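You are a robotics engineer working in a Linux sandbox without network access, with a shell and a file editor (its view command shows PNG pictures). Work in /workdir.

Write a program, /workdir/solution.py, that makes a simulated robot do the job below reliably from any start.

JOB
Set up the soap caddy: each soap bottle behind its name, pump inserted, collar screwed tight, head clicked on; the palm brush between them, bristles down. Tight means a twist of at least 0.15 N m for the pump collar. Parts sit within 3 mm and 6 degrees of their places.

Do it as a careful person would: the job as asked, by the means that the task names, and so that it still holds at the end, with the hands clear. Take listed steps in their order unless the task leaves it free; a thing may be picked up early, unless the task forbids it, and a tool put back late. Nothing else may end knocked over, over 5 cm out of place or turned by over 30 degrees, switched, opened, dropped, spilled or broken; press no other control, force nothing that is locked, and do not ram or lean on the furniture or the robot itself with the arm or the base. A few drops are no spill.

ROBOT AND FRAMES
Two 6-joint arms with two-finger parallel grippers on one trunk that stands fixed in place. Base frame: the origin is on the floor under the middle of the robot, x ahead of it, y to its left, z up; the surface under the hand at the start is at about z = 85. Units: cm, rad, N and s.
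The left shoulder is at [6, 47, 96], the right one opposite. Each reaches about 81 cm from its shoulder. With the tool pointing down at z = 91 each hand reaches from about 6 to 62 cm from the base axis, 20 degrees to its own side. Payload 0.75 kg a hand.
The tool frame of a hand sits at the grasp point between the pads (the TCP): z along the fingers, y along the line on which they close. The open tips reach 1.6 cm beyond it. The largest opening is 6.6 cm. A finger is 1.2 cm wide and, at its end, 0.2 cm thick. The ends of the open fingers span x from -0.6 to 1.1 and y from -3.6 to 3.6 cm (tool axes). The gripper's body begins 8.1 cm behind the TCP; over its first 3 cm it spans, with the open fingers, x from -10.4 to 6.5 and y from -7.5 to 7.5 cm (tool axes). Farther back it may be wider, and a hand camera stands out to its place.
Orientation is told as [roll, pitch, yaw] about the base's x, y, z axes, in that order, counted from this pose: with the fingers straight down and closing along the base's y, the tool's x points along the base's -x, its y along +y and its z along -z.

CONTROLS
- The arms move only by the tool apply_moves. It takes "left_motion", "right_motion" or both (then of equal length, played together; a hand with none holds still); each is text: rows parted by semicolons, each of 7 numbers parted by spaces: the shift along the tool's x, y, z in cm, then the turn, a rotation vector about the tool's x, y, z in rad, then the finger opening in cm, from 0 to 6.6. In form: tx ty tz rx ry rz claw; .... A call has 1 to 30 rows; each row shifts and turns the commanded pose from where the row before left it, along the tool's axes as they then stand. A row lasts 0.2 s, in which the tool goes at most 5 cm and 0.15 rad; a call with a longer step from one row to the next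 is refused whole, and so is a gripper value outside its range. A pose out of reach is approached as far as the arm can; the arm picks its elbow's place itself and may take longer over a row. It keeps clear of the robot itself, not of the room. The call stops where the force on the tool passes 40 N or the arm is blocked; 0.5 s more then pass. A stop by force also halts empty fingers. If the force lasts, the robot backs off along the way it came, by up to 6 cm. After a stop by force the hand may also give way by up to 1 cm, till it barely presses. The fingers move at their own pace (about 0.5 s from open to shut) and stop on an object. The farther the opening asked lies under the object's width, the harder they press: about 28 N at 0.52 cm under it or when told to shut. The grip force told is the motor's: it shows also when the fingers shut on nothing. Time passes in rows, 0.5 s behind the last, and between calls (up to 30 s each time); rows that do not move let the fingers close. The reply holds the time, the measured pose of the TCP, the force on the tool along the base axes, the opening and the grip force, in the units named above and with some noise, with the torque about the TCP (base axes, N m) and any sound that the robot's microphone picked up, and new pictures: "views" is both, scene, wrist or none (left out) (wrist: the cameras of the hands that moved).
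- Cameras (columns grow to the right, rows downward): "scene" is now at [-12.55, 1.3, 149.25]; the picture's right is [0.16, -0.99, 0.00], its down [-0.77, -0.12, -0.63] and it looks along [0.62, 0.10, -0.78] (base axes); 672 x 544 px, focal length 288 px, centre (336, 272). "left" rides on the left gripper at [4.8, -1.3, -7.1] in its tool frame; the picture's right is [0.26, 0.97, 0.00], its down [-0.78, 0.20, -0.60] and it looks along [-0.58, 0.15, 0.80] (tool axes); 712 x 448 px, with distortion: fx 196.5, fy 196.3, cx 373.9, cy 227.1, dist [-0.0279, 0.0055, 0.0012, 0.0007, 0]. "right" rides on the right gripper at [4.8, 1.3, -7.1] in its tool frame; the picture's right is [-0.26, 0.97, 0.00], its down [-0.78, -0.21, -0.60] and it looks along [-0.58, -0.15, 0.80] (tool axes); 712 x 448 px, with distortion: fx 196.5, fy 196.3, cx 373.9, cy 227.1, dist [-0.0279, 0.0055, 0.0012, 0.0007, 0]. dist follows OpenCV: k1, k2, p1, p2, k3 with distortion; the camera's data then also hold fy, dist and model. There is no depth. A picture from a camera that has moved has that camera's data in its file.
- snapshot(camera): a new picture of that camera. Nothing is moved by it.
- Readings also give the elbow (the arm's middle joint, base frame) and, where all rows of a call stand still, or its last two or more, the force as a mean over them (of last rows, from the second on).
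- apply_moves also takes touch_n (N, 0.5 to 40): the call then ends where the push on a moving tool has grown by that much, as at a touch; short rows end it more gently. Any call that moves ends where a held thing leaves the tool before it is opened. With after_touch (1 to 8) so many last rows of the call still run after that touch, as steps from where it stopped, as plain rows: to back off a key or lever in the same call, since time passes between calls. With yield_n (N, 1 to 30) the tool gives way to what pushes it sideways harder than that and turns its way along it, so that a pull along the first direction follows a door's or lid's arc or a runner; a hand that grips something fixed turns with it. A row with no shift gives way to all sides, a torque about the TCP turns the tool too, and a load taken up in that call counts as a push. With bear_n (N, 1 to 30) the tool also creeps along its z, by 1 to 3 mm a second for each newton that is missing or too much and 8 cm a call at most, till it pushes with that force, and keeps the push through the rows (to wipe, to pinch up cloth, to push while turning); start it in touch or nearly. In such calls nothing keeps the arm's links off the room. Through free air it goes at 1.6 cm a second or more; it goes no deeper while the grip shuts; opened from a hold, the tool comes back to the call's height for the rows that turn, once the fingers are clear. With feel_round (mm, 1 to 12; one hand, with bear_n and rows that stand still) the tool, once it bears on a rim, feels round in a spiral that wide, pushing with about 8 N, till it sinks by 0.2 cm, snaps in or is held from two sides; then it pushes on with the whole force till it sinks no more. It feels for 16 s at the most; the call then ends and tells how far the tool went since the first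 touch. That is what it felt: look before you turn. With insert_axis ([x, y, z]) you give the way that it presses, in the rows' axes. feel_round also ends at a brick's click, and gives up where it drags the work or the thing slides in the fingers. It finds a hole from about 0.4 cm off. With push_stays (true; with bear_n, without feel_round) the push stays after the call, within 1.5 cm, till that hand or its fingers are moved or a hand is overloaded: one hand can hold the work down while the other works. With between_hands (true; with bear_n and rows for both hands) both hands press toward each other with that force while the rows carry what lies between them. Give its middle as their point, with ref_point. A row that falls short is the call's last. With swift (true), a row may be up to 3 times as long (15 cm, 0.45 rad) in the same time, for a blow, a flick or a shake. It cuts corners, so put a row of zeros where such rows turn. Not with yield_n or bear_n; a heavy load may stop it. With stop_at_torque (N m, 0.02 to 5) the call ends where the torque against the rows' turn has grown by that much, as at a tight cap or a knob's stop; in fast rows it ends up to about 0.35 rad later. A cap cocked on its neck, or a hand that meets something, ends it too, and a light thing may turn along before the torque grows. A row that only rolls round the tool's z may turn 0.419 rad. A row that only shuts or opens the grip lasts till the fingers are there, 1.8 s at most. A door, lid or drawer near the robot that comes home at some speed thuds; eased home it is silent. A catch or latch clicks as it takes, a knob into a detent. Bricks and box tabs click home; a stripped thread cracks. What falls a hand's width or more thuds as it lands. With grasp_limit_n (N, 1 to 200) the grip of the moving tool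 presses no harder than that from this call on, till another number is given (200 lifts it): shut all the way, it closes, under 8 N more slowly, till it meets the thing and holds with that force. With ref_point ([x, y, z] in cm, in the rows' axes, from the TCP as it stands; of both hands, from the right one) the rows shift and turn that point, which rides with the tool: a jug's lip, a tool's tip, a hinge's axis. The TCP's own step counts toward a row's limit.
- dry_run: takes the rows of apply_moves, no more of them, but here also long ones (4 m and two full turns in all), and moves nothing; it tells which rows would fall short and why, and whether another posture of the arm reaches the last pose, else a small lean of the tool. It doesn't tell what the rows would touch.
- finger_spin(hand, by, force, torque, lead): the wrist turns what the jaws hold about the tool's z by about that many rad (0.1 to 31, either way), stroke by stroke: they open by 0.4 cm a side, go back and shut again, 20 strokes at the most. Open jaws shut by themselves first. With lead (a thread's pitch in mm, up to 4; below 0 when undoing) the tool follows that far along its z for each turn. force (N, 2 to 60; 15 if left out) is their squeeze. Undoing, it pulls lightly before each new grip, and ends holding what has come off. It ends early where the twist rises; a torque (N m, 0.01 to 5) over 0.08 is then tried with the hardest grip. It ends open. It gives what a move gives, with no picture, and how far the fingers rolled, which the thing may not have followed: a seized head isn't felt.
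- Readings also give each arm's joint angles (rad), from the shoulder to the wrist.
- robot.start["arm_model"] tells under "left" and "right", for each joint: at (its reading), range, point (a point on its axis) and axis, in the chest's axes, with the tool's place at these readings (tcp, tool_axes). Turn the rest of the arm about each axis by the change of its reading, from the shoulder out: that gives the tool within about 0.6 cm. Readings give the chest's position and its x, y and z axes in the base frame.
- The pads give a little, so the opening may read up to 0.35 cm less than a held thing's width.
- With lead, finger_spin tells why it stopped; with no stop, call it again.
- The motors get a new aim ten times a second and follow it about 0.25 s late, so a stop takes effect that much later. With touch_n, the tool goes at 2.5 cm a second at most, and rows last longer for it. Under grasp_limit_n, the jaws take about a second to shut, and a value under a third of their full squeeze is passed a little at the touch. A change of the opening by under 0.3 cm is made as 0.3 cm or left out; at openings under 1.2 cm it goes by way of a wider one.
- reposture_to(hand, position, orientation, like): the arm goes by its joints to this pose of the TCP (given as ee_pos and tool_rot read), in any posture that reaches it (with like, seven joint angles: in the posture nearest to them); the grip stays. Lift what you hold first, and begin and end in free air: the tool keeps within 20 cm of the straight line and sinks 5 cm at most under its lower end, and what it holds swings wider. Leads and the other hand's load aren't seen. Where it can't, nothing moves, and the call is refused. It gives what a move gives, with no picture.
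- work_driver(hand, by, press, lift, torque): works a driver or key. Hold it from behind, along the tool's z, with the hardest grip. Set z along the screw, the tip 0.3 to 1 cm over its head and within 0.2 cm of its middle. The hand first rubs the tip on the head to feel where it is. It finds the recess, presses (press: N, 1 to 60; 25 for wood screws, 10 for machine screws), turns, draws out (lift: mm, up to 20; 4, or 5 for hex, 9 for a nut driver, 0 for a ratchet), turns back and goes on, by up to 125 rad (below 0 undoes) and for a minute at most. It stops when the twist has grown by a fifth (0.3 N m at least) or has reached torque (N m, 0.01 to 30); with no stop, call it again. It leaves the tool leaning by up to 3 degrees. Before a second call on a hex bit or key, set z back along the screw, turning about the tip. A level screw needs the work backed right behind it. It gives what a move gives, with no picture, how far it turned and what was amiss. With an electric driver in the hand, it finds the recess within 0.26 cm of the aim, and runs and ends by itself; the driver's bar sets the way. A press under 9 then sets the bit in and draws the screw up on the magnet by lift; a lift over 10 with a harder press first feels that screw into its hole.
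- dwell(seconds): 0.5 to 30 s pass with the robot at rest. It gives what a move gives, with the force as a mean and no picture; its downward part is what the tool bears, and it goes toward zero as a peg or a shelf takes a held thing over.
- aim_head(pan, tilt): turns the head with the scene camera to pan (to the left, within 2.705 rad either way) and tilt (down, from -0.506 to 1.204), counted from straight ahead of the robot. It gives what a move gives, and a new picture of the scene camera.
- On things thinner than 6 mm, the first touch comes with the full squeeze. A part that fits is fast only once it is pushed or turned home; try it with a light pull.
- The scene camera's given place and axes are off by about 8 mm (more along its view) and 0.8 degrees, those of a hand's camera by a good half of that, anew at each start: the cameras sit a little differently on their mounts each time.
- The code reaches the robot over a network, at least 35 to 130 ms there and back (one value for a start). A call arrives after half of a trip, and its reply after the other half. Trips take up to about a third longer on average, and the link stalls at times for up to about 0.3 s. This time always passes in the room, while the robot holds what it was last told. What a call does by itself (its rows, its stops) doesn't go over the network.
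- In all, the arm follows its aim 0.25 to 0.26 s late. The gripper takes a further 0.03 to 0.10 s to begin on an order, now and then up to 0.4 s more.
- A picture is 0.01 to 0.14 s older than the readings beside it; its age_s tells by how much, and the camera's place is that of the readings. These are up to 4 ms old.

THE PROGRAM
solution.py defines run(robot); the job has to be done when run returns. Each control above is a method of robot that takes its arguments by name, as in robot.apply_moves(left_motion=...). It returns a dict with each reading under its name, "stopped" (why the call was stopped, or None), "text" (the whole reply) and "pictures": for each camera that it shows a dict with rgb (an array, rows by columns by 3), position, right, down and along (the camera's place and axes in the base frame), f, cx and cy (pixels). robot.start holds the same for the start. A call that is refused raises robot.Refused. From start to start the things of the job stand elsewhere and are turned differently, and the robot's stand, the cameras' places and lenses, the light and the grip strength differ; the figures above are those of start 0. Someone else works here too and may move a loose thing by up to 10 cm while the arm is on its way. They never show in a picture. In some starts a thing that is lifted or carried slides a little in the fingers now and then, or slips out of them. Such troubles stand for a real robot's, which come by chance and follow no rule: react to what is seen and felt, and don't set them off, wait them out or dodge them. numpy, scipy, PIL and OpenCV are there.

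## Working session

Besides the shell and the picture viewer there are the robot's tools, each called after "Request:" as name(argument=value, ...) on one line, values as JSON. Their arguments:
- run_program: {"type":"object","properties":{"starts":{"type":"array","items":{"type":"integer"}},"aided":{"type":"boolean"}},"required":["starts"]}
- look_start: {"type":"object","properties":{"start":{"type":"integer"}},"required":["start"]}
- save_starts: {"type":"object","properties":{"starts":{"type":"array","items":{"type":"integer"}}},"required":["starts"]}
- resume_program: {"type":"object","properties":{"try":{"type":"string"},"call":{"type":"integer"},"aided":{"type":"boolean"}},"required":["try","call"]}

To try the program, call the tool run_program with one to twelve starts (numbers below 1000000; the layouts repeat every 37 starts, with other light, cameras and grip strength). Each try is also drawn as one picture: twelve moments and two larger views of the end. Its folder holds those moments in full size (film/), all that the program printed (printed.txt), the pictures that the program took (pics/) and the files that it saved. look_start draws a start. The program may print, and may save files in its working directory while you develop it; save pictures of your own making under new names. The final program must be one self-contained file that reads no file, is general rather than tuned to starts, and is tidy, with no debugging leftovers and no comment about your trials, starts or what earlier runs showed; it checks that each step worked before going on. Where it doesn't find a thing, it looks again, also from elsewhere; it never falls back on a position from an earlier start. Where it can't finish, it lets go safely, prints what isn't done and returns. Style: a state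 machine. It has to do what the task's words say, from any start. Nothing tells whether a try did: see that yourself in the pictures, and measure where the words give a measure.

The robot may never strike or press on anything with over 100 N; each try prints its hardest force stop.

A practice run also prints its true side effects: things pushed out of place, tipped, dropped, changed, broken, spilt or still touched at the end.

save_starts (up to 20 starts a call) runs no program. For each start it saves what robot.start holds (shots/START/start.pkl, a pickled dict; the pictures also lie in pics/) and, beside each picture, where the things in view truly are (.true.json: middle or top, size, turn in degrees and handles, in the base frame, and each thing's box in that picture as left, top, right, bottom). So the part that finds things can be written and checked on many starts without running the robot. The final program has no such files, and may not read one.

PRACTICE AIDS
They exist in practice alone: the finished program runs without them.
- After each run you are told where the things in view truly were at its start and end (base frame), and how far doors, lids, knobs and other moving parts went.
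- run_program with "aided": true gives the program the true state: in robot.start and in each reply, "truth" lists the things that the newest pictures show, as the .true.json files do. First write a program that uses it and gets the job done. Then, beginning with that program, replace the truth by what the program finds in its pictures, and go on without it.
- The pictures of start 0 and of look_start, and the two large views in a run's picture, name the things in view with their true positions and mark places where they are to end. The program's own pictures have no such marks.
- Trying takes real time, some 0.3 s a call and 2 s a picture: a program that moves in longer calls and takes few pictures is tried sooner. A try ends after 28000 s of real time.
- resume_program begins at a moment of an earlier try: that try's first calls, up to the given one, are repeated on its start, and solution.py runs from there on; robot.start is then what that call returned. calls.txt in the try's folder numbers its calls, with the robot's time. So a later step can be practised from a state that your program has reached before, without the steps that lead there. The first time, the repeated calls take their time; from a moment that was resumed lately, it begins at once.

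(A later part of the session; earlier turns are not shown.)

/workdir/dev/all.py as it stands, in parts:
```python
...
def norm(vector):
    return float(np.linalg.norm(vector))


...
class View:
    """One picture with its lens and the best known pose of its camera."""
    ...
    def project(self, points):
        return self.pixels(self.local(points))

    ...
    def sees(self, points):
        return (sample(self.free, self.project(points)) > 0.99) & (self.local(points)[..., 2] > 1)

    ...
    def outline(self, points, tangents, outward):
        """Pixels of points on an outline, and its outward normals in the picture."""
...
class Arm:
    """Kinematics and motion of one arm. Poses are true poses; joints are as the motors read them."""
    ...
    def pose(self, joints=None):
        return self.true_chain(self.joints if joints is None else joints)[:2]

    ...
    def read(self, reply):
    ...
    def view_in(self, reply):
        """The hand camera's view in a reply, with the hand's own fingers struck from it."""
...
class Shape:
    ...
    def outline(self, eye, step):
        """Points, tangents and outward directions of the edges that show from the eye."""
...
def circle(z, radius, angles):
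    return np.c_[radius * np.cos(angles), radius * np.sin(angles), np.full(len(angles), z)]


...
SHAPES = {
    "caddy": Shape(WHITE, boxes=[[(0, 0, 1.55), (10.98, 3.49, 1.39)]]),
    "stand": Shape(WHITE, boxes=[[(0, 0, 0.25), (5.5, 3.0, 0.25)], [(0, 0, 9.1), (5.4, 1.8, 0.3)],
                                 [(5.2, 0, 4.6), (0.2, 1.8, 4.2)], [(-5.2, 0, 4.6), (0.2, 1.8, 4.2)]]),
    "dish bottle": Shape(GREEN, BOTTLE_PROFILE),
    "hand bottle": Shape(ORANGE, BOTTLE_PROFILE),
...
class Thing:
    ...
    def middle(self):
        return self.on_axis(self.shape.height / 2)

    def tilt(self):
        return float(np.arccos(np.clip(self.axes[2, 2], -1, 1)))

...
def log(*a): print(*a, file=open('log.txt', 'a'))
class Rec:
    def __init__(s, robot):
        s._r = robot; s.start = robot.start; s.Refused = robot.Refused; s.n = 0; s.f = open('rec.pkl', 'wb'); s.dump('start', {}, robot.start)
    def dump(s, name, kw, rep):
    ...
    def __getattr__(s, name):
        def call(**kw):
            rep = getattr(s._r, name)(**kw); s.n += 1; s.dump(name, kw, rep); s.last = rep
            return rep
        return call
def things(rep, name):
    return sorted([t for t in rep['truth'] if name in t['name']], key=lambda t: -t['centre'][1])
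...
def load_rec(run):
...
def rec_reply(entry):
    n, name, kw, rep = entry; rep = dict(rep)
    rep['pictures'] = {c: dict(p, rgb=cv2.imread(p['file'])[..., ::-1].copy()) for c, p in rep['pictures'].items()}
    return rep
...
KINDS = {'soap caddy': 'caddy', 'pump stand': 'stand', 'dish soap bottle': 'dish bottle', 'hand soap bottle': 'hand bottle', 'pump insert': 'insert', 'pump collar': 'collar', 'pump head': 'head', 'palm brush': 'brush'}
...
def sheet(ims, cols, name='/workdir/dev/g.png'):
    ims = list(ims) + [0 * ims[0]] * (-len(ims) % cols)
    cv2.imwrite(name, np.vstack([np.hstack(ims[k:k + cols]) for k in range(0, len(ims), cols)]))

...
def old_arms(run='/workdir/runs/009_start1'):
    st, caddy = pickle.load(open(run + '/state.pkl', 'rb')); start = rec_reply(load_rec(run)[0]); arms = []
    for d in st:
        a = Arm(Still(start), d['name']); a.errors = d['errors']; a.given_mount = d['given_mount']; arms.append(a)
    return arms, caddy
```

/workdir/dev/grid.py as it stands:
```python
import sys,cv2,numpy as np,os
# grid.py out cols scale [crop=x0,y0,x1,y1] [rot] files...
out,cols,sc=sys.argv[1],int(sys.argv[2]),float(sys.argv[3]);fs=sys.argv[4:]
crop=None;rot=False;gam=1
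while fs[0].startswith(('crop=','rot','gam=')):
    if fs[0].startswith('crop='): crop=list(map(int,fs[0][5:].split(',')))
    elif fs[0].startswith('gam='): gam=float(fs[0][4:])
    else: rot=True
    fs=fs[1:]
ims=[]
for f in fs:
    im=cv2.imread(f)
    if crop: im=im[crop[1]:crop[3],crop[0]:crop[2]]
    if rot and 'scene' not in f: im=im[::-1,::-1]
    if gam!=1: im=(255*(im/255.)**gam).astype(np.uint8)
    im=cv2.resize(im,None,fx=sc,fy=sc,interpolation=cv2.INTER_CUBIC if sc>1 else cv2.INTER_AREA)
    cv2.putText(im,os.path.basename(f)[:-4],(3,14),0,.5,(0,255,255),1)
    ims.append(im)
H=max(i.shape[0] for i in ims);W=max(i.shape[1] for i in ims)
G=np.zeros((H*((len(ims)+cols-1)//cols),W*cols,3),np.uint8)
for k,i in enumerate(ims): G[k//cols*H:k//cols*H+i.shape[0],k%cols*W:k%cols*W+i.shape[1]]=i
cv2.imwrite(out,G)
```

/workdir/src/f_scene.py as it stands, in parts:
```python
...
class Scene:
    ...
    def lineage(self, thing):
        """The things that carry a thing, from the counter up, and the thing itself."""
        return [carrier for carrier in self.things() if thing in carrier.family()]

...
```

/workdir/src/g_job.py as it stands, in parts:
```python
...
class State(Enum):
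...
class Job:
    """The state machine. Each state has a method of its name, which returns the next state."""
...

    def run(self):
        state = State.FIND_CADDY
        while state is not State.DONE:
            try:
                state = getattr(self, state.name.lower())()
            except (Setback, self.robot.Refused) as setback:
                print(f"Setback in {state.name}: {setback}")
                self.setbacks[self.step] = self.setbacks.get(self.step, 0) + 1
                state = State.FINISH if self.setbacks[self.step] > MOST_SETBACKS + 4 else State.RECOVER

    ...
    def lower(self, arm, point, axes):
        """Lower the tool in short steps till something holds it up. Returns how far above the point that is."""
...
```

```bash
cd /workdir && sed -n 285,325p src/g_job.py; ls runs | tail -5; ls runs/018*; cat dev/e8.py; cat dev/lay.py
```

```text
            if self.twist.cost > 10.5 and not bottle.set_aside:
                return self.set_aside(bottle)
            if self.step.action == "tighten":
                return State.BRACE
        return State.PLAN

    def spare_parts(self):
        return [part for part in self.scene.all_of(self.step.kind) if self.scene.lineage(part)[0].kind in (part.kind, "stand")]

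    def plan(self):
        if not self.spare_parts():
            return State.SEEK
        goal, depth = Thing(self.step.kind, self.seat_of(self.step)), HANDLING[self.step.kind].depth
        ways = [(plan_transfer(self.arms, part, goal, self.scene.things(part), (self.rise_of(part), depth + 1.5)), part)
                for part in self.spare_parts()]
        way, part = min(ways, key=lambda entry: entry[0].cost + 0.02 * norm(entry[1].foot - goal.foot))
        if way.cost < 9:
            self.way, self.part, self.spot = way, part, None
            return State.PICK
        return self.set_aside(self.scene.one(self.step.bottle) if part.kind == "insert" else part)

    def set_aside(self, part):
        """Plan to put a part on a free spot from which the step can be done."""
        seat, obstacles, best = self.seat_of(self.step), self.scene.things(part), (np.inf, None, None)
        spots = self.scene.free_spots(self.overview, 6.5)
        for spot in sorted(spots, key=lambda spot: norm(spot - [40, 0, COUNTER]))[:24:2]:
            moved = Thing(part.kind, spot)
            if part.kind == self.step.kind:
                onward = plan_transfer(self.arms, moved, Thing(part.kind, seat), obstacles, (3.0, HANDLING[part.kind].depth + 1.5))
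            else:
                collar = Thing("collar", spot + (SEAT_HEIGHT["insert"] + SEAT_HEIGHT["collar"] - THREAD_TRAVEL) * UP)
                onward = plan_twist(self.arms, moved, collar, obstacles + [moved])
            if onward.cost < best[0]:
                way = plan_transfer(self.arms, part, moved, obstacles, (self.rise_of(part), 2.0))
                best = min(best, (way.cost + onward.cost, way, spot), key=lambda entry: entry[0])
            if best[0] < 5:
                break
        if best[1] is None:
            raise Setback(f"no hand can bring the {part.kind} to where it is needed")
        self.part, (_, self.way, self.spot) = part, best
        return State.PICK
014_start1
015_start1
016_start1
017_start1
018_start1
calls.txt
film
film.png
log.txt
pics
printed.txt
rec.pkl
solution.py
def run(robot):
    robot = Rec(robot)
    (L, R), caddy = load_state(robot, '/workdir/runs/009_start1/state.pkl')
    t = np.array([42.7, 14.9, 98.5])
    L.grip(4.6); R.grip(6.6); L.follow(L.line(t + [0, 0, 7], L.pose()[1]))
    p, ax = R.pose(); R.follow(R.line(p - 7 * ax[:, 2], ax)); park(R); park(L)
    rep = brief(robot, t, 'collar', 'dish soap', 'insert')
    h = things(rep, 'head')[0]; s = np.radians(h['yaw'] - 90); c = np.array(h['centre']) - 1.2 * np.array([np.cos(s), np.sin(s), 0]); p = np.r_[c[:2], 86.9]
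    ax = leaning(s - np.pi - .3 + 2 * np.pi, .5); L.opening = 4.
    go(L, p + [0, 0, 4], ax); L.follow(L.line(p, ax), rest=1); L.settle(p, ax, .15, 3); state(L, 'at')
    L.grip(0); state(L, 'shut'); p0 = L.pose()[0]
    L.follow(L.line(np.r_[p[:2], 106], ax, step=2), rest=1); state(L, 'lifted'); L.look(); brief(robot, p, 'head')
    b = np.array(things(rep, 'insert')[0]['centre']); t = np.r_[b[:2], p0[2] + 16.6]
    ax = leaning(-0.5, .5)
    L.follow(L.sweep(L.posture(t + [0, 0, 1.5], ax))); L.follow(L.line(t, ax), rest=1); L.settle(t, ax, .12, 4); state(L, 'over'); L.look(); brief(robot, t, 'head', 'insert')
    for k in range(7):
        L.follow(L.line(np.r_[t[:2], L.pose()[0][2] - .8], ax, step=.3), rest=2); state(L, 'down'); log([l for l in robot.last['text'].split('\n') if 'sound' in l or 'click' in l]); brief(robot, t, 'head', 'insert')
    L.look()
import json,glob,numpy as np
def layout(k):
    seen=[]
    for f in sorted(glob.glob(f'/workdir/shots/{k}/pics/*.true.json')):
        for t in json.load(open(f))['things']:
            if not any(s['name']==t['name'] and np.allclose(s['centre'],t['centre'],atol=.3) for s in seen): seen.append(t)
    return seen
if __name__=='__main__':
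    ext={}
    for k in range(37):
        T=layout(k); sb=[t for t in T if 'scrub' in t['name']]; out=f'{k} n={len(T)} '
        for t in T: ext.setdefault(t['name'],[]).append(t['centre'])
        if sb:
            s=sb[0]; c,a=np.array(s['centre'][:2]),np.radians(s['yaw']); R=np.array([[np.cos(a),-np.sin(a)],[np.sin(a),np.cos(a)]])
            ds=[(np.linalg.norm(np.maximum(np.abs((np.array(t['centre'][:2])-c)@R)-np.array(s['size'][:2])/2,0)),t['name']) for t in T if t is not s and 'cloth' not in t['name']]
            d=min(ds)
            if d[0]<9: print(out,s['centre'][:2],s['yaw'],'%.1f %s'%d)
        if k in (5,7,25): print(k,[(t['centre'],t['yaw']) for t in T if 'caddy' in t['name']])
    for n,v in ext.items(): print(n,len(v),np.min(v,0),np.max(v,0))
```

```bash
cd /workdir && sed -n 326,360p src/g_job.py; head -30 runs/018_start1/calls.txt; cat runs/018_start1/printed.txt | head -30
```

```text
    def seek(self):
        """Look for a missing part, also lying down, and also with the hands' cameras."""
        kind = self.step.kind
        self.scene.discover(kind, self.overview, fallen_poses(kind, WORK_MIDDLE), WORK_EXTENT)
        for x, y in product((38, 58), (0, 25, -25, 48)):
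            if self.spare_parts():
                return State.PLAN
            spot, arm = np.array([x, y, COUNTER]), self.arms[y <= 0]
            postures, shares = lookouts(arm, spot + circle(0, 12, np.arange(12.0)), self.scene.things(), COUNTER + 21,
                                        self.setbacks.get(self.step, 0))
            if len(postures):
                self.park(arm.partner)
                self.go(arm, postures[np.argmax(shares)])
                view = arm.look()
                for sought in ("stand", kind) if kind == "insert" else (kind,):
                    self.scene.discover(sought, view, upright_poses(sought, spot), (13, 16))
                    self.scene.discover(sought, view, fallen_poses(sought, spot), (13, 16))
        if not self.spare_parts():
            self.scene.decoys = []
            raise Setback(f"no {kind} is in sight")
        return State.PLAN

    # States: moving a part

    def pick(self):
        arm, part, way, handling = self.way.arm, self.part, self.way, HANDLING[self.part.kind]
        planned_point, planned_axes = way.tool_on(part)
        self.park(arm.partner)
        arm.opening = handling.opening
        views = self.watch(arm, part, *way.tool_on(part, 5.0))
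        for back in (BACK_OFF, 3.0):
            if not views:
                self.lose_sight_of(part)
            point, axes = way.tool_on(part)
1 1.1 s apply_moves
2 3.8 s apply_moves
3 6.8 s apply_moves
4 9.8 s apply_moves
5 10.5 s apply_moves
6 12.1 s apply_moves
7 12.9 s apply_moves
8 14.3 s apply_moves
9 15.1 s apply_moves
10 17.4 s apply_moves
11 18.2 s apply_moves
12 20.8 s apply_moves
13 21.6 s apply_moves
14 23.4 s apply_moves
15 24.1 s apply_moves
16 26.2 s apply_moves
17 26.9 s apply_moves
18 29.0 s apply_moves
19 29.8 s apply_moves
20 32.0 s apply_moves
21 32.8 s apply_moves
22 34.6 s apply_moves
23 35.3 s apply_moves
24 37.6 s apply_moves
25 38.3 s apply_moves
26 41.6 s apply_moves
27 42.3 s apply_moves
28 47.0 s apply_moves
29 47.8 s apply_moves
30 49.9 s apply_moves
```

```bash
cd /workdir && cat > dev/harness.py <<'EOF'


# ---- development harness
import io, os, traceback, zlib
class _P(pickle.Pickler):
    def persistent_id(s, o):
        if isinstance(o, Rec): return ('robot',)
        if isinstance(o, Shape): return ('shape', next(k for k, v in SHAPES.items() if v is o))
        if isinstance(o, type) and globals().get(o.__name__) is o and o.__module__ == View.__module__: return ('class', o.__name__)
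class _U(pickle.Unpickler):
    def persistent_load(s, k):
        return s.robot if k[0] == 'robot' else SHAPES[k[1]] if k[0] == 'shape' else globals()[k[1]]
def _vget(s):
    d = {k: v for k, v in s.__dict__.items() if k not in ('colour', 'channels', 'rgb', 'free')}
    d['_png'] = cv2.imencode('.jpg', s.rgb, [1, 97])[1]; d['_free'] = cv2.imencode('.png', np.uint8(s.free))[1]; return d
def _vset(s, d):
    s.rgb = cv2.imdecode(d.pop('_png'), 1); s.free = np.float32(cv2.imdecode(d.pop('_free'), 0)); s.__dict__.update(d)
    s.colour = cv2.GaussianBlur(s.rgb.astype(np.float32), (0, 0), 0.7); s.channels = {}
View.__getstate__, View.__setstate__ = _vget, _vset
Arm.__getstate__ = lambda s: {k: v for k, v in s.__dict__.items() if k != 'reply'}
def dump(o, path):
    with open(path, 'wb') as f: _P(f).dump(o)
def undump(path, robot=None):
    u = _U(open(path, 'rb')); u.robot = robot; return u.load()
def true_foot(t):
    k = KINDS[t['name']]; c = np.array(t['centre'], float)
    if k == 'head': a = np.radians(t['yaw'] - 90); c = c - 1.2 * np.array([np.cos(a), np.sin(a), 0])
    return np.r_[c[:2], t['foot_top_z'][0]]
def versus(rep, th):
    ts = [t for t in rep.get('truth') or [] if KINDS.get(t['name']) == th.kind]
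    if not ts: return ''
    t = min(ts, key=lambda t: norm(true_foot(t) - th.foot)); e = np.r_[(th.middle() - true_foot(t))[:2], th.foot[2] - true_foot(t)[2]] * 10
    if norm(e) > 130: return f'{th.kind}:?'
    yaw = ''
    if th.kind in ('caddy', 'stand', 'head'):
        p = 360 if th.kind == 'head' else 180
        yaw = ' y%.0f' % ((np.degrees(np.arctan2(th.axes[1, 0], th.axes[0, 0])) - t['yaw'] + (90 if th.kind == 'head' else 0) + p / 2) % p - p / 2)
    return f"{th.kind}:{e[0]:.1f},{e[1]:.1f},{e[2]:.1f}{yaw}" + (f" t{t.get('tilt')}" if (t.get('tilt') or 0) > 1.5 else '')
def spy(owner, name, after):
    old = getattr(owner, name) if isinstance(owner, type) else owner[name]
    def new(*a, **k):
        r = old(*a, **k); after(r, *a, **k); return r
    setattr(owner, name, new) if isinstance(owner, type) else owner.__setitem__(name, new)
R = None
def say(*a): log(f'  [{R.n if R else 0}]', *a)
def install(robot):
    global R
    R = robot
    spy(Scene, 'locate', lambda r, s, th, views: say('locate', r, len(views), *[versus(R.seen, t) for t in s.lineage(th)]))
    spy(Scene, 'refine', lambda r, s, th, v: say('refine', versus(R.seen, th)))
    spy(Scene, 'take_stock', lambda r, s, v: say('stock', *[versus(R.seen, t) for t in s.things()]))
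    spy(Job, 'check_hold', lambda r, j, a, v: say('hold', a.gap, round(j.hold_share, 2), versus(R.seen, j.scene.held), 'tilt %.1f' % np.degrees(j.scene.held.tilt())))
    spy(Job, 'lower', lambda r, j, a, p, ax: say('lower', round(r, 2), 'xy', (a.pose()[0] - p)[:2], 'F', a.force))
    spy(Job, 'press', lambda r, j, a, p: say('press', r, 'F', a.force))
    spy(Arm, 'grip', lambda r, a, o: say('grip', a.name, o, a.gap))
    spy(Calibration, 'add', lambda r, c, v: say('cal', v.arm.name, len(c.views), np.round(getattr(c, 'shares', [0])[-1], 2), versus(R.seen, c.caddy)))
    spy(globals(), 'name_evidence', lambda r, *a: say('names', round(r, 3)))
    if VERBOSE: spy(globals(), 'fit', lambda r, th, views, *a, **k: say('   fit', round(r[0], 2), len(views), versus(R.seen, r[1])))
VERBOSE = True
def run(robot):
    robot = Rec(robot); install(robot)
    resume = open('/workdir/dev/resume.txt').read().split() if RESUMING else None
    if resume:
        job, first = undump(resume[0], robot); robot.n = int(os.path.basename(resume[0]).split('_')[1].split('.')[0])
        for a in job.arms: a.read(robot.start)
        first = State[resume[1] if len(resume) > 1 else first]
    else:
        job, first = Job(robot), None
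    t0 = time.process_time()
    for st in State:
        name = st.name.lower()
        if hasattr(Job, name):
            def wrapped(self, old=getattr(Job, name), st=st):
                log(f'[{robot.n}] {st.name} {self.step or ""} t={robot.last.get("clock")} cpu={time.process_time() - t0:.0f}')
                if st.name not in ('PLAN',): dump((self, st.name), f'job_{robot.n}.{st.name}.pkl')
                if STOP(self, st): return State.DONE
                try: return old(self)
                except (Setback, robot.Refused) as e:
                    log('  SETBACK', e, [f'{f.name}:{f.lineno}' for f in traceback.extract_tb(e.__traceback__)][1:]); raise
            setattr(Job, name, wrapped)
    try: job.run(first) if first else job.run()
    except Exception: log(traceback.format_exc()); print(traceback.format_exc()[-700:])
    log(f'end [{robot.n}] t={robot.last.get("clock")} cpu={time.process_time() - t0:.0f}')
RESUMING = False
STOP = lambda job, st: False
EOF
python3 - <<'EOF'
import re
p='/workdir/dev/devlib.py'; s=open(p).read()
s=s.replace("s.n = 0; s.f = open('rec.pkl', 'wb');","s.n = 0; s.last = s.seen = robot.start; s.f = open('rec.pkl', 'wb');")
s=s.replace("s.last = rep\n","s.last = rep\n            if rep.get('pictures'): s.seen = rep\n")
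open(p,'w').write(s)
p='/workdir/src/g_job.py'; s=open(p).read()
s=s.replace("""    def run(self):
        state = State.FIND_CADDY
""","""    def run(self, state=State.FIND_CADDY):
""")
open(p,'w').write(s)
EOF
cat > dev/build.sh <<'EOF'
#!/bin/bash
# build.sh [python lines appended]   |  build.sh final
cd /workdir; cat src/*.py dev/devlib.py dev/harness.py > dev/all.py
if [ "$1" = final ]; then cat src/*.py > solution.py; else (cat dev/all.py; for a in "$@"; do echo "$a"; done) > solution.py; fi
python3 -m py_compile solution.py
EOF
bash dev/build.sh "STOP = lambda job, st: sum(job.setbacks.values()) >= 2"; python3 - <<'EOF'
import pickle
d=pickle.load(open('/workdir/shots/1/start.pkl','rb')); print(d.keys())
import sys; sys.path.insert(0,'/workdir/dev')
from all import *
r=load_rec('/workdir/runs/018_start1')
print(r[-2][3].keys()); print(r[-2][3]['text'][:1500])
EOF
```

```text
dict_keys(['stopped', 'text', 'clock', 'left_ee_pos', 'left_tool_rot', 'left_wrist_force', 'left_ft_torque', 'left_finger_gap', 'left_finger_force', 'left_joint angles', 'left_elbow', 'right_ee_pos', 'right_tool_rot', 'right_wrist_force', 'right_ft_torque', 'right_finger_gap', 'right_finger_force', 'right_joint angles', 'right_elbow', 'chest position', 'chest axes', 'head pan, tilt', 'pictures', 'arm_model'])
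dict_keys(['stopped', 'text', 'taken', 'truth', 'pictures'])
taken
```

Request:
run_program(starts=[1], aided=true)

```text
start 1: the program ran to its end; ended at 131 s after 52 calls; force stops 0; side effects: sc dish is still touched; picture: runs/019_start1/film.png
truly, at the start (base frame, cm): soap caddy middle [43.2, 7.5, 86.5], turned -87.0 degrees; dish soap bottle middle [32.6, 29.3, 90.8], turned -65.0 degrees; pump insert middle [43.7, -14.6, 91.9], turned -74.0 degrees; hand soap bottle middle [42.7, 28.0, 90.8], turned 165.0 degrees; pump insert middle [45.2, -20.0, 91.9], turned -74.0 degrees; palm brush middle [31.7, -11.2, 88.7], turned -87.0 degrees; pump collar middle [34.9, 12.5, 85.9], turned 97.0 degrees; pump head middle [31.8, 7.5, 86.1], turned -93.0 degrees; pump collar middle [32.7, 17.9, 85.9], turned -94.0 degrees; pump head middle [31.8, 1.6, 86.1], turned -60.0 degrees; pump stand middle [44.4, -17.3, 89.7], turned -74.0 degrees; scrubbing brush middle [60.7, 28.1, 89.2], turned -20.0 degrees
truly, at the end (base frame, cm): soap caddy middle [43.2, 7.5, 86.5], turned -87.0 degrees; dish soap bottle middle [32.3, 29.3, 90.8], turned -64.0 degrees; pump insert middle [43.7, -14.6, 91.9], turned -74.0 degrees; hand soap bottle middle [42.7, 28.0, 90.8], turned 165.0 degrees; pump insert middle [45.2, -20.0, 91.9], turned -74.0 degrees; palm brush middle [31.7, -11.2, 88.7], turned -87.0 degrees; pump collar middle [34.9, 12.5, 85.9], turned 97.0 degrees; pump head middle [31.8, 7.5, 86.1], turned -93.0 degrees; pump collar middle [32.7, 17.9, 85.9], turned -94.0 degrees; pump head middle [31.8, 1.6, 86.1], turned -60.0 degrees; sink stopper middle [59.0, 40.0, 86.9], turned -90.0 degrees; scrubbing brush middle [60.7, 28.1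, 89.2], turned -20.0 degrees; pump stand middle [44.4, -17.3, 89.7], turned -74.0 degrees
truly, parts that move: rice cooker heat dial turns from 210 (shut) to 0 (open) degrees: 210 at the start, 210 to 210 on the way, 210 at the end
Setback in PICK: the dish bottle is not where it was seen
Setback in PICK: the dish bottle is not where it was seen
```

```bash
cd /workdir && cat runs/019_start1/log.txt; ls runs/019_start1 runs/019_start1/pics | head -80
```

```text
[0] FIND_CADDY  t=0.0 cpu=0
  [3] stock caddy:-13.0,-4.6,0.0 y2 stand:-17.8,2.4,0.0 y-6 insert:-20.9,1.8,0.0 insert:-15.6,3.0,0.0 dish bottle:-11.6,-8.0,0.0 hand bottle:-7.9,-3.7,0.0 brush:-10.4,1.3,0.0 collar:-15.2,-4.2,0.0 collar:-11.4,-8.4,0.0 head:-9.5,-3.4,0.0 y3 head:-12.4,-0.8,0.0 y10
[3] CALIBRATE  t=7.0 cpu=4
  [5] cal left 1 1.0 caddy:-6.4,4.8,0.0 y1
  [7] cal left 2 1.0 caddy:-2.6,-2.5,0.0 y0
  [9] cal left 3 1.0 caddy:-9.0,0.9,0.0 y0
  [11] cal left 4 0.98 caddy:-7.9,2.7,0.0 y-0
  [13] cal left 4 0.98 caddy:-7.9,2.7,0.0 y-0
  [16] cal left 5 1.0 caddy:-7.5,2.6,0.0 y0
  [18] cal left 6 0.86 caddy:-6.1,-1.8,0.0 y2
  [20] cal left 7 0.81 caddy:-6.0,-2.2,0.0 y2
  [24] cal right 8 1.0 caddy:-6.1,-0.1,0.0 y2
  [26] cal right 9 1.0 caddy:-5.8,3.1,0.0 y2
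  [28] cal right 10 1.0 caddy:-5.2,4.1,0.0 y2
  [30] cal right 10 1.0 caddy:-5.2,4.1,0.0 y2
  [32] cal right 11 1.0 caddy:-7.7,2.1,0.0 y2
  [34] cal right 11 1.0 caddy:-7.7,2.1,0.0 y2
  [36] cal right 12 1.0 caddy:-7.5,1.8,0.0 y2
  [38] cal right 13 1.0 caddy:-7.4,1.9,0.0 y2
  [41] stock caddy:-7.4,1.9,0.0 y2 stand:-2.1,2.4,0.0 y4 insert:-0.5,3.1,0.0 insert:-4.7,1.7,0.0 dish bottle:-12.4,-2.9,0.0 hand bottle:-8.3,1.4,0.0 brush:2.2,0.6,0.0 collar:-7.6,-3.5,0.0 collar:-11.4,0.5,0.0 head:-5.7,1.1,0.0 y3 head:-4.1,-1.0,0.0 y-10
[41] READ_NAMES  t=None cpu=9
  [41] names 0.306
  [41] names 0.349
  [41] names 0.313
  [41] names 0.0
  [41] names 0.348
  [41] names 0.0
  [41] names 0.0
  [41] names 0.218
  [41] names 0.321
  [41] names 0.25
  [41] names 0.29
  [41] names 0.116
  [41] names 0.182
[41] SURVEY  t=None cpu=9
  [42] stock caddy:-7.4,1.9,0.0 y2 stand:-2.1,2.4,0.0 y4 insert:-0.5,3.1,0.0 insert:-4.7,1.7,0.0 dish bottle:-12.4,-2.9,0.0 hand bottle:-8.3,1.4,0.0 brush:2.2,0.6,0.0 collar:-7.6,-3.5,0.0 collar:-11.4,0.5,0.0 head:-5.7,1.1,0.0 y3 head:-4.1,-1.0,0.0 y-10
[42] CHOOSE  t=None cpu=9
[42] PLAN seat the dish bottle t=None cpu=9
[42] PICK seat the dish bottle t=None cpu=9
  [44]    fit 0.21 1 dish bottle:0.6,-1.5,0.1
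  [44]    fit 0.23 1 dish bottle:3.1,-0.3,0.1
  [44]    fit 0.25 1 dish bottle:3.3,-0.1,0.1
  [44] locate False 1 dish bottle:-12.4,-2.9,0.0
  [46]    fit 0.01 2 dish bottle:-10.4,-0.8,-0.0
  [46]    fit 0.19 2 dish bottle:-3.4,2.6,0.1
  [46]    fit 0.15 2 dish bottle:-3.6,2.1,0.2
  [46] locate False 2 dish bottle:-12.4,-2.9,0.0
  SETBACK the dish bottle is not where it was seen ['pick:1580', 'lose_sight_of:1607']
[46] RECOVER seat the dish bottle t=113.0 cpu=10
[46] SURVEY seat the dish bottle t=113.0 cpu=10
  [48] stock caddy:-7.4,1.9,0.0 y2 stand:-2.1,2.4,0.0 y4 insert:-0.5,3.1,0.0 insert:-4.7,1.7,0.0 hand bottle:-8.3,1.4,0.0 brush:2.2,0.6,0.0 collar:-7.6,-3.5,0.0 collar:-11.4,0.5,0.0 head:-5.7,1.1,0.0 y3 head:-4.1,-1.0,0.0 y-10
[48] CHOOSE seat the dish bottle t=None cpu=11
[48] PLAN seat the dish bottle t=None cpu=11
[48] SEEK seat the dish bottle t=None cpu=11
[48] PLAN seat the dish bottle t=None cpu=13
[48] PICK seat the dish bottle t=None cpu=15
  [50]    fit 0.16 1 dish bottle:12.2,13.9,26.0
  [50]    fit 0.18 1 dish bottle:-7.8,0.2,26.1
  [50]    fit 0.17 1 dish bottle:-6.4,0.3,25.9
  [50] locate False 1 dish bottle:14.0,15.9,26.0
  [52]    fit 0.14 2 dish bottle:12.0,11.8,26.0
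  [52]    fit 0.1 2 dish bottle:4.4,7.2,26.0
  [52]    fit 0.03 1 dish bottle:28.8,7.9,26.0
  [52] locate False 2 dish bottle:17.0,15.9,26.0
  SETBACK the dish bottle is not where it was seen ['pick:1580', 'lose_sight_of:1607']
[52] RECOVER seat the dish bottle t=130.9 cpu=24
end [52] t=130.9 cpu=24
runs/019_start1:
calls.txt
film
film.png
job_0.FIND_CADDY.pkl
job_3.CALIBRATE.pkl
job_41.READ_NAMES.pkl
job_41.SURVEY.pkl
job_42.CHOOSE.pkl
job_42.PICK.pkl
job_46.RECOVER.pkl
job_46.SURVEY.pkl
job_48.CHOOSE.pkl
job_48.PICK.pkl
job_48.SEEK.pkl
job_52.RECOVER.pkl
log.txt
pics
printed.txt
rec.pkl
solution.py

runs/019_start1/pics:
000_left.json
000_left.png
000_right.json
000_right.png
000_scene.json
000_scene.png
004_scene.json
004_scene.png
007_left.json
007_left.png
009_left.json
009_left.png
012_left.json
012_left.png
014_left.json
014_left.png
017_left.json
017_left.png
021_left.json
021_left.png
024_left.json
024_left.png
026_left.json
026_left.png
032_right.json
032_right.png
035_right.json
035_right.png
038_right.json
038_right.png
040_right.json
040_right.png
044_right.json
044_right.png
047_right.json
047_right.png
049_right.json
049_right.png
052_right.json
052_right.png
056_scene.json
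056_scene.png
057_scene.json
057_scene.png
059_left.json
059_left.png
062_left.json
062_left.png
064_scene.json
064_scene.png
067_left.json
067_left.png
070_left.json
070_left.png
```

View /workdir/runs/019_start1/film.png

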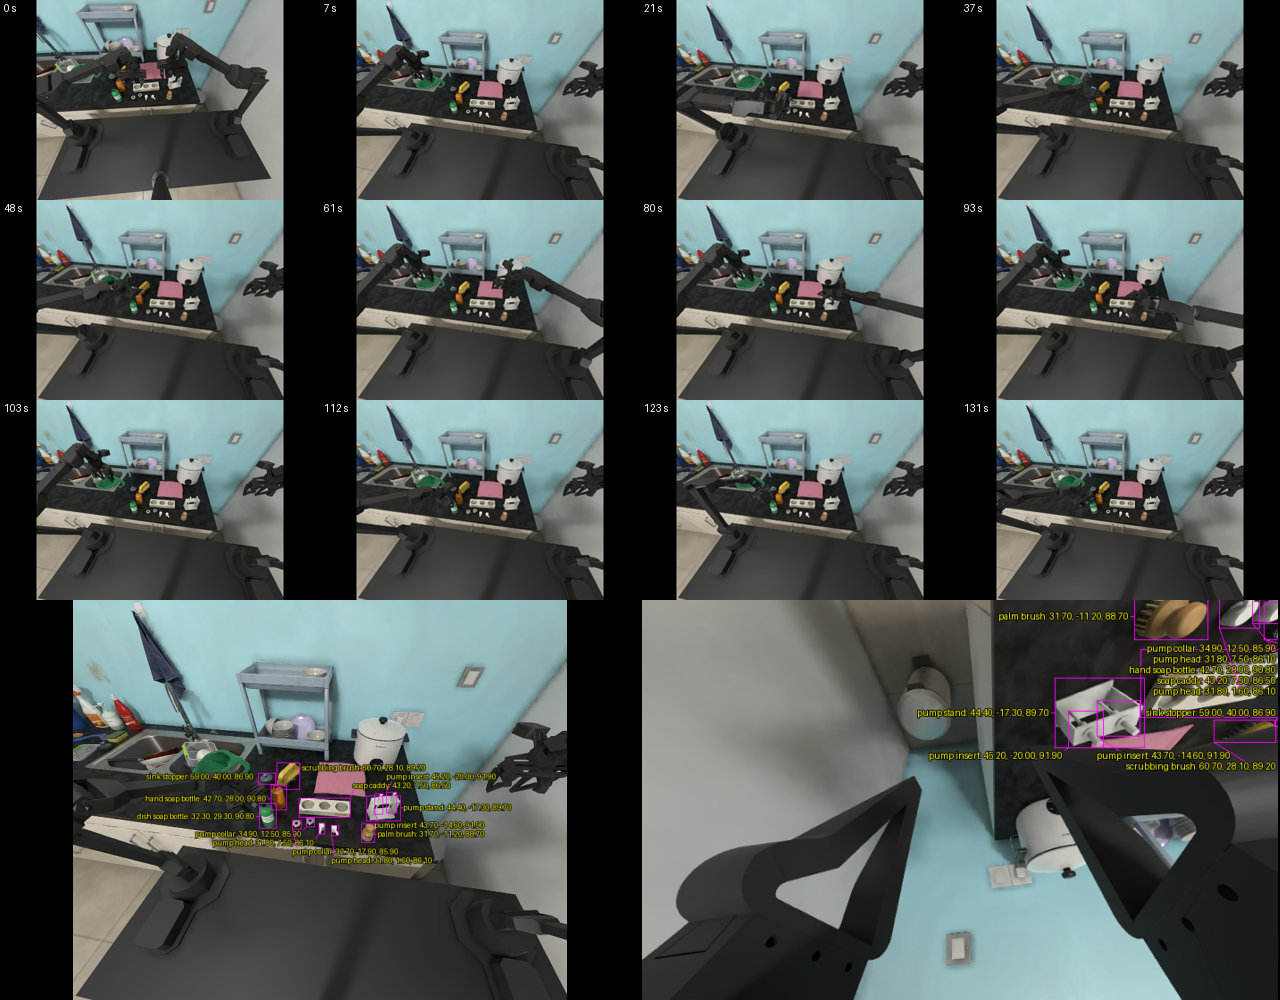

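```bash
cd /workdir && python3 dev/grid.py dev/g.png 3 0.8 runs/019_start1/pics/0{07,09,12,14,17,21,24,26,59,62,67,70}_left.png
```

```text
(no output)
```

View /workdir/dev/g.png

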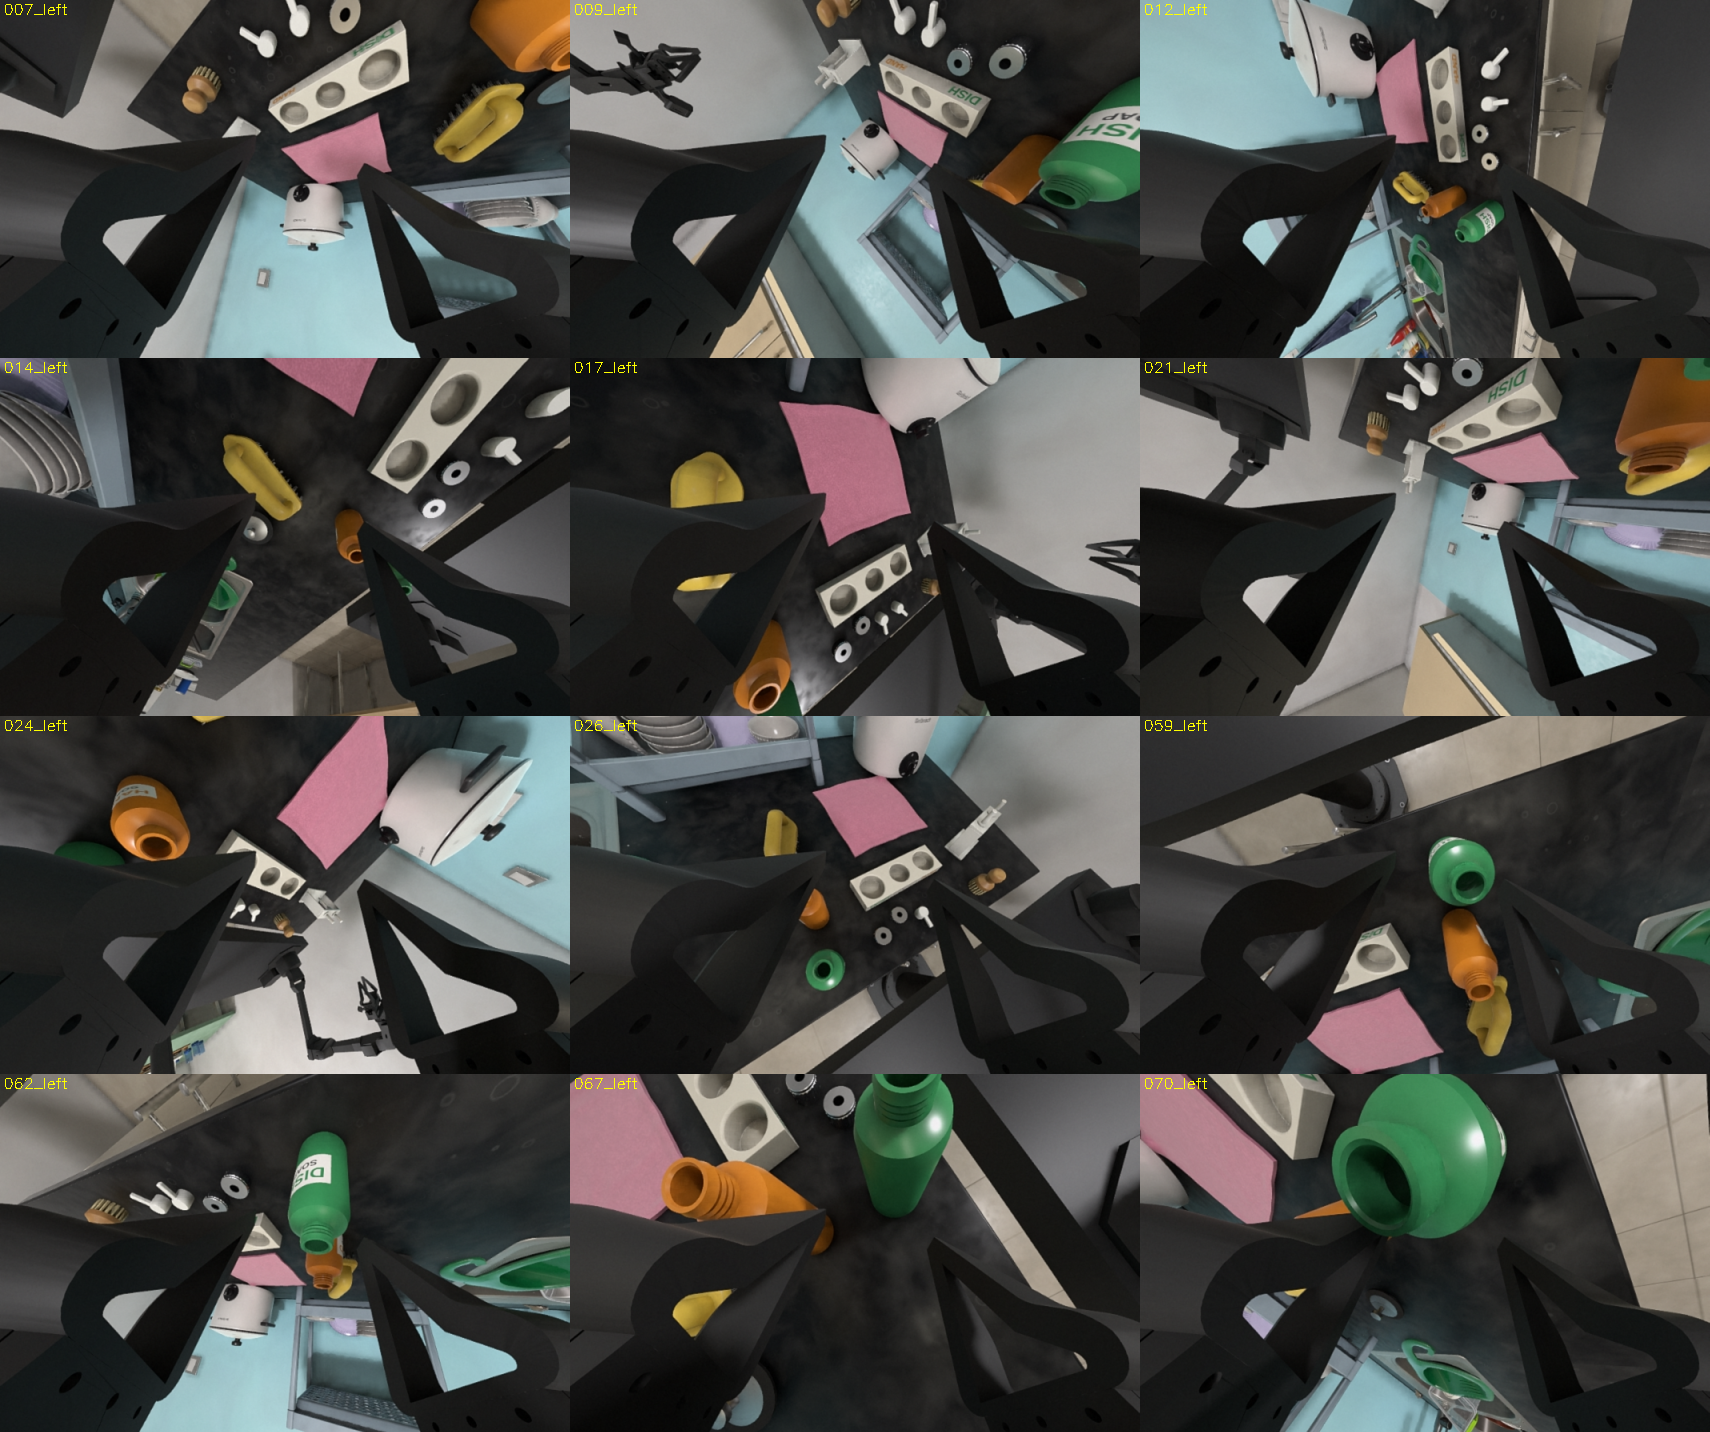

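```bash
cd /workdir && cat > dev/off.py <<'EOF'
import sys, glob; sys.path.insert(0, '/workdir/dev')
from all import *
import all as A
class Run:
    def __init__(s, name):
        s.dir = glob.glob(f'/workdir/runs/{int(name):03d}_*')[0]; s.rec = load_rec(s.dir); s.first = 0
        js = sorted(glob.glob(s.dir + '/job_*.pkl'), key=os.path.getmtime); s.jobs = [(int(os.path.basename(j)[4:].split('.')[0]), j) for j in js]
        s.by = {e[0]: e for e in s.rec}
    def job(s, n, state=''):
        return undump([j for k, j in s.jobs if k <= n and state in j][-1])[0]
    def reply(s, n): return rec_reply(s.by[n])
    def view(s, job, n):
        rep = s.reply(n); cam = list(rep['pictures'])[0]
        if cam == 'scene':
            v = View(rep['pictures']['scene']); v.position, v.axes = job.head_camera or (v.position, v.axes); return v
        for a in job.arms: a.read(rep)
        return job.arms[cam == 'right'].view_in(rep)
    def looks(s, a=0, b=10**9): return [e[0] for e in s.rec if e[3]['pictures'] and a <= e[0] <= b and e[0]]
def overlay(v, things, scale=1.0, gam=.7, mask=True):
    im = (255 * (v.rgb / 255.) ** gam).astype(np.uint8)[..., ::-1].copy()
    if mask: im[v.free < .5] = im[v.free < .5] * .6 + [50, 0, 0]
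    im = cv2.resize(im, None, fx=scale, fy=scale, interpolation=cv2.INTER_CUBIC if scale > 1 else cv2.INTER_AREA)
    for t in things:
        p = t.outline(v, [o for o in things if o is not t])[0]
        if not len(p): continue
        p = p[v.sees(p)] if len(p) else p
        if not len(p): continue
        for a, b in (v.project(p) + .5) * scale - .5: cv2.circle(im, (int(a * 16), int(b * 16)), 12, (0, 0, 255), -1, cv2.LINE_AA, 4)
    return im
EOF
cat > dev/u1.py <<'EOF'
from off import *
r = Run(19); j = r.job(41, 'READ')
for a in j.arms: print(np.degrees(a.errors[:6]).round(2), a.errors[6:12].round(2), np.degrees(a.errors[12:]).round(2))
arms,c = old_arms()
for a in arms: print(np.degrees(a.errors[:6]).round(2), a.errors[6:12].round(2), np.degrees(a.errors[12:]).round(2))
sheet([overlay(r.view(j, n), j.scene.things(), .8) for n in [5,9,13,16,18,20,30,34,44,46]], 3)
EOF
cd dev && python3 u1.py
```

```text
[ 0.83  1.01 -1.24 -2.34  0.58  1.71] [-0.1   0.59 -0.89 -0.37 -1.08 -1.07] [-0.22 -0.19  0.06]
[ 0.81 -0.47 -0.09  1.93 -2.16  2.94] [-0.15 -0.88 -0.43 -0.38  0.13 -0.33] [0.12 0.29 0.09]
[ 1.21 -0.56  0.31 -2.55  0.25  0.42] [ 0.46  0.09 -0.48 -0.35 -0.49  0.27] [ 0.28 -0.27  0.05]
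[-1.14 -0.38 -0.06  2.06 -2.19  2.61] [-1.34  0.11 -0.3  -0.32  0.   -0.32] [-0.12  0.16  0.09]
```

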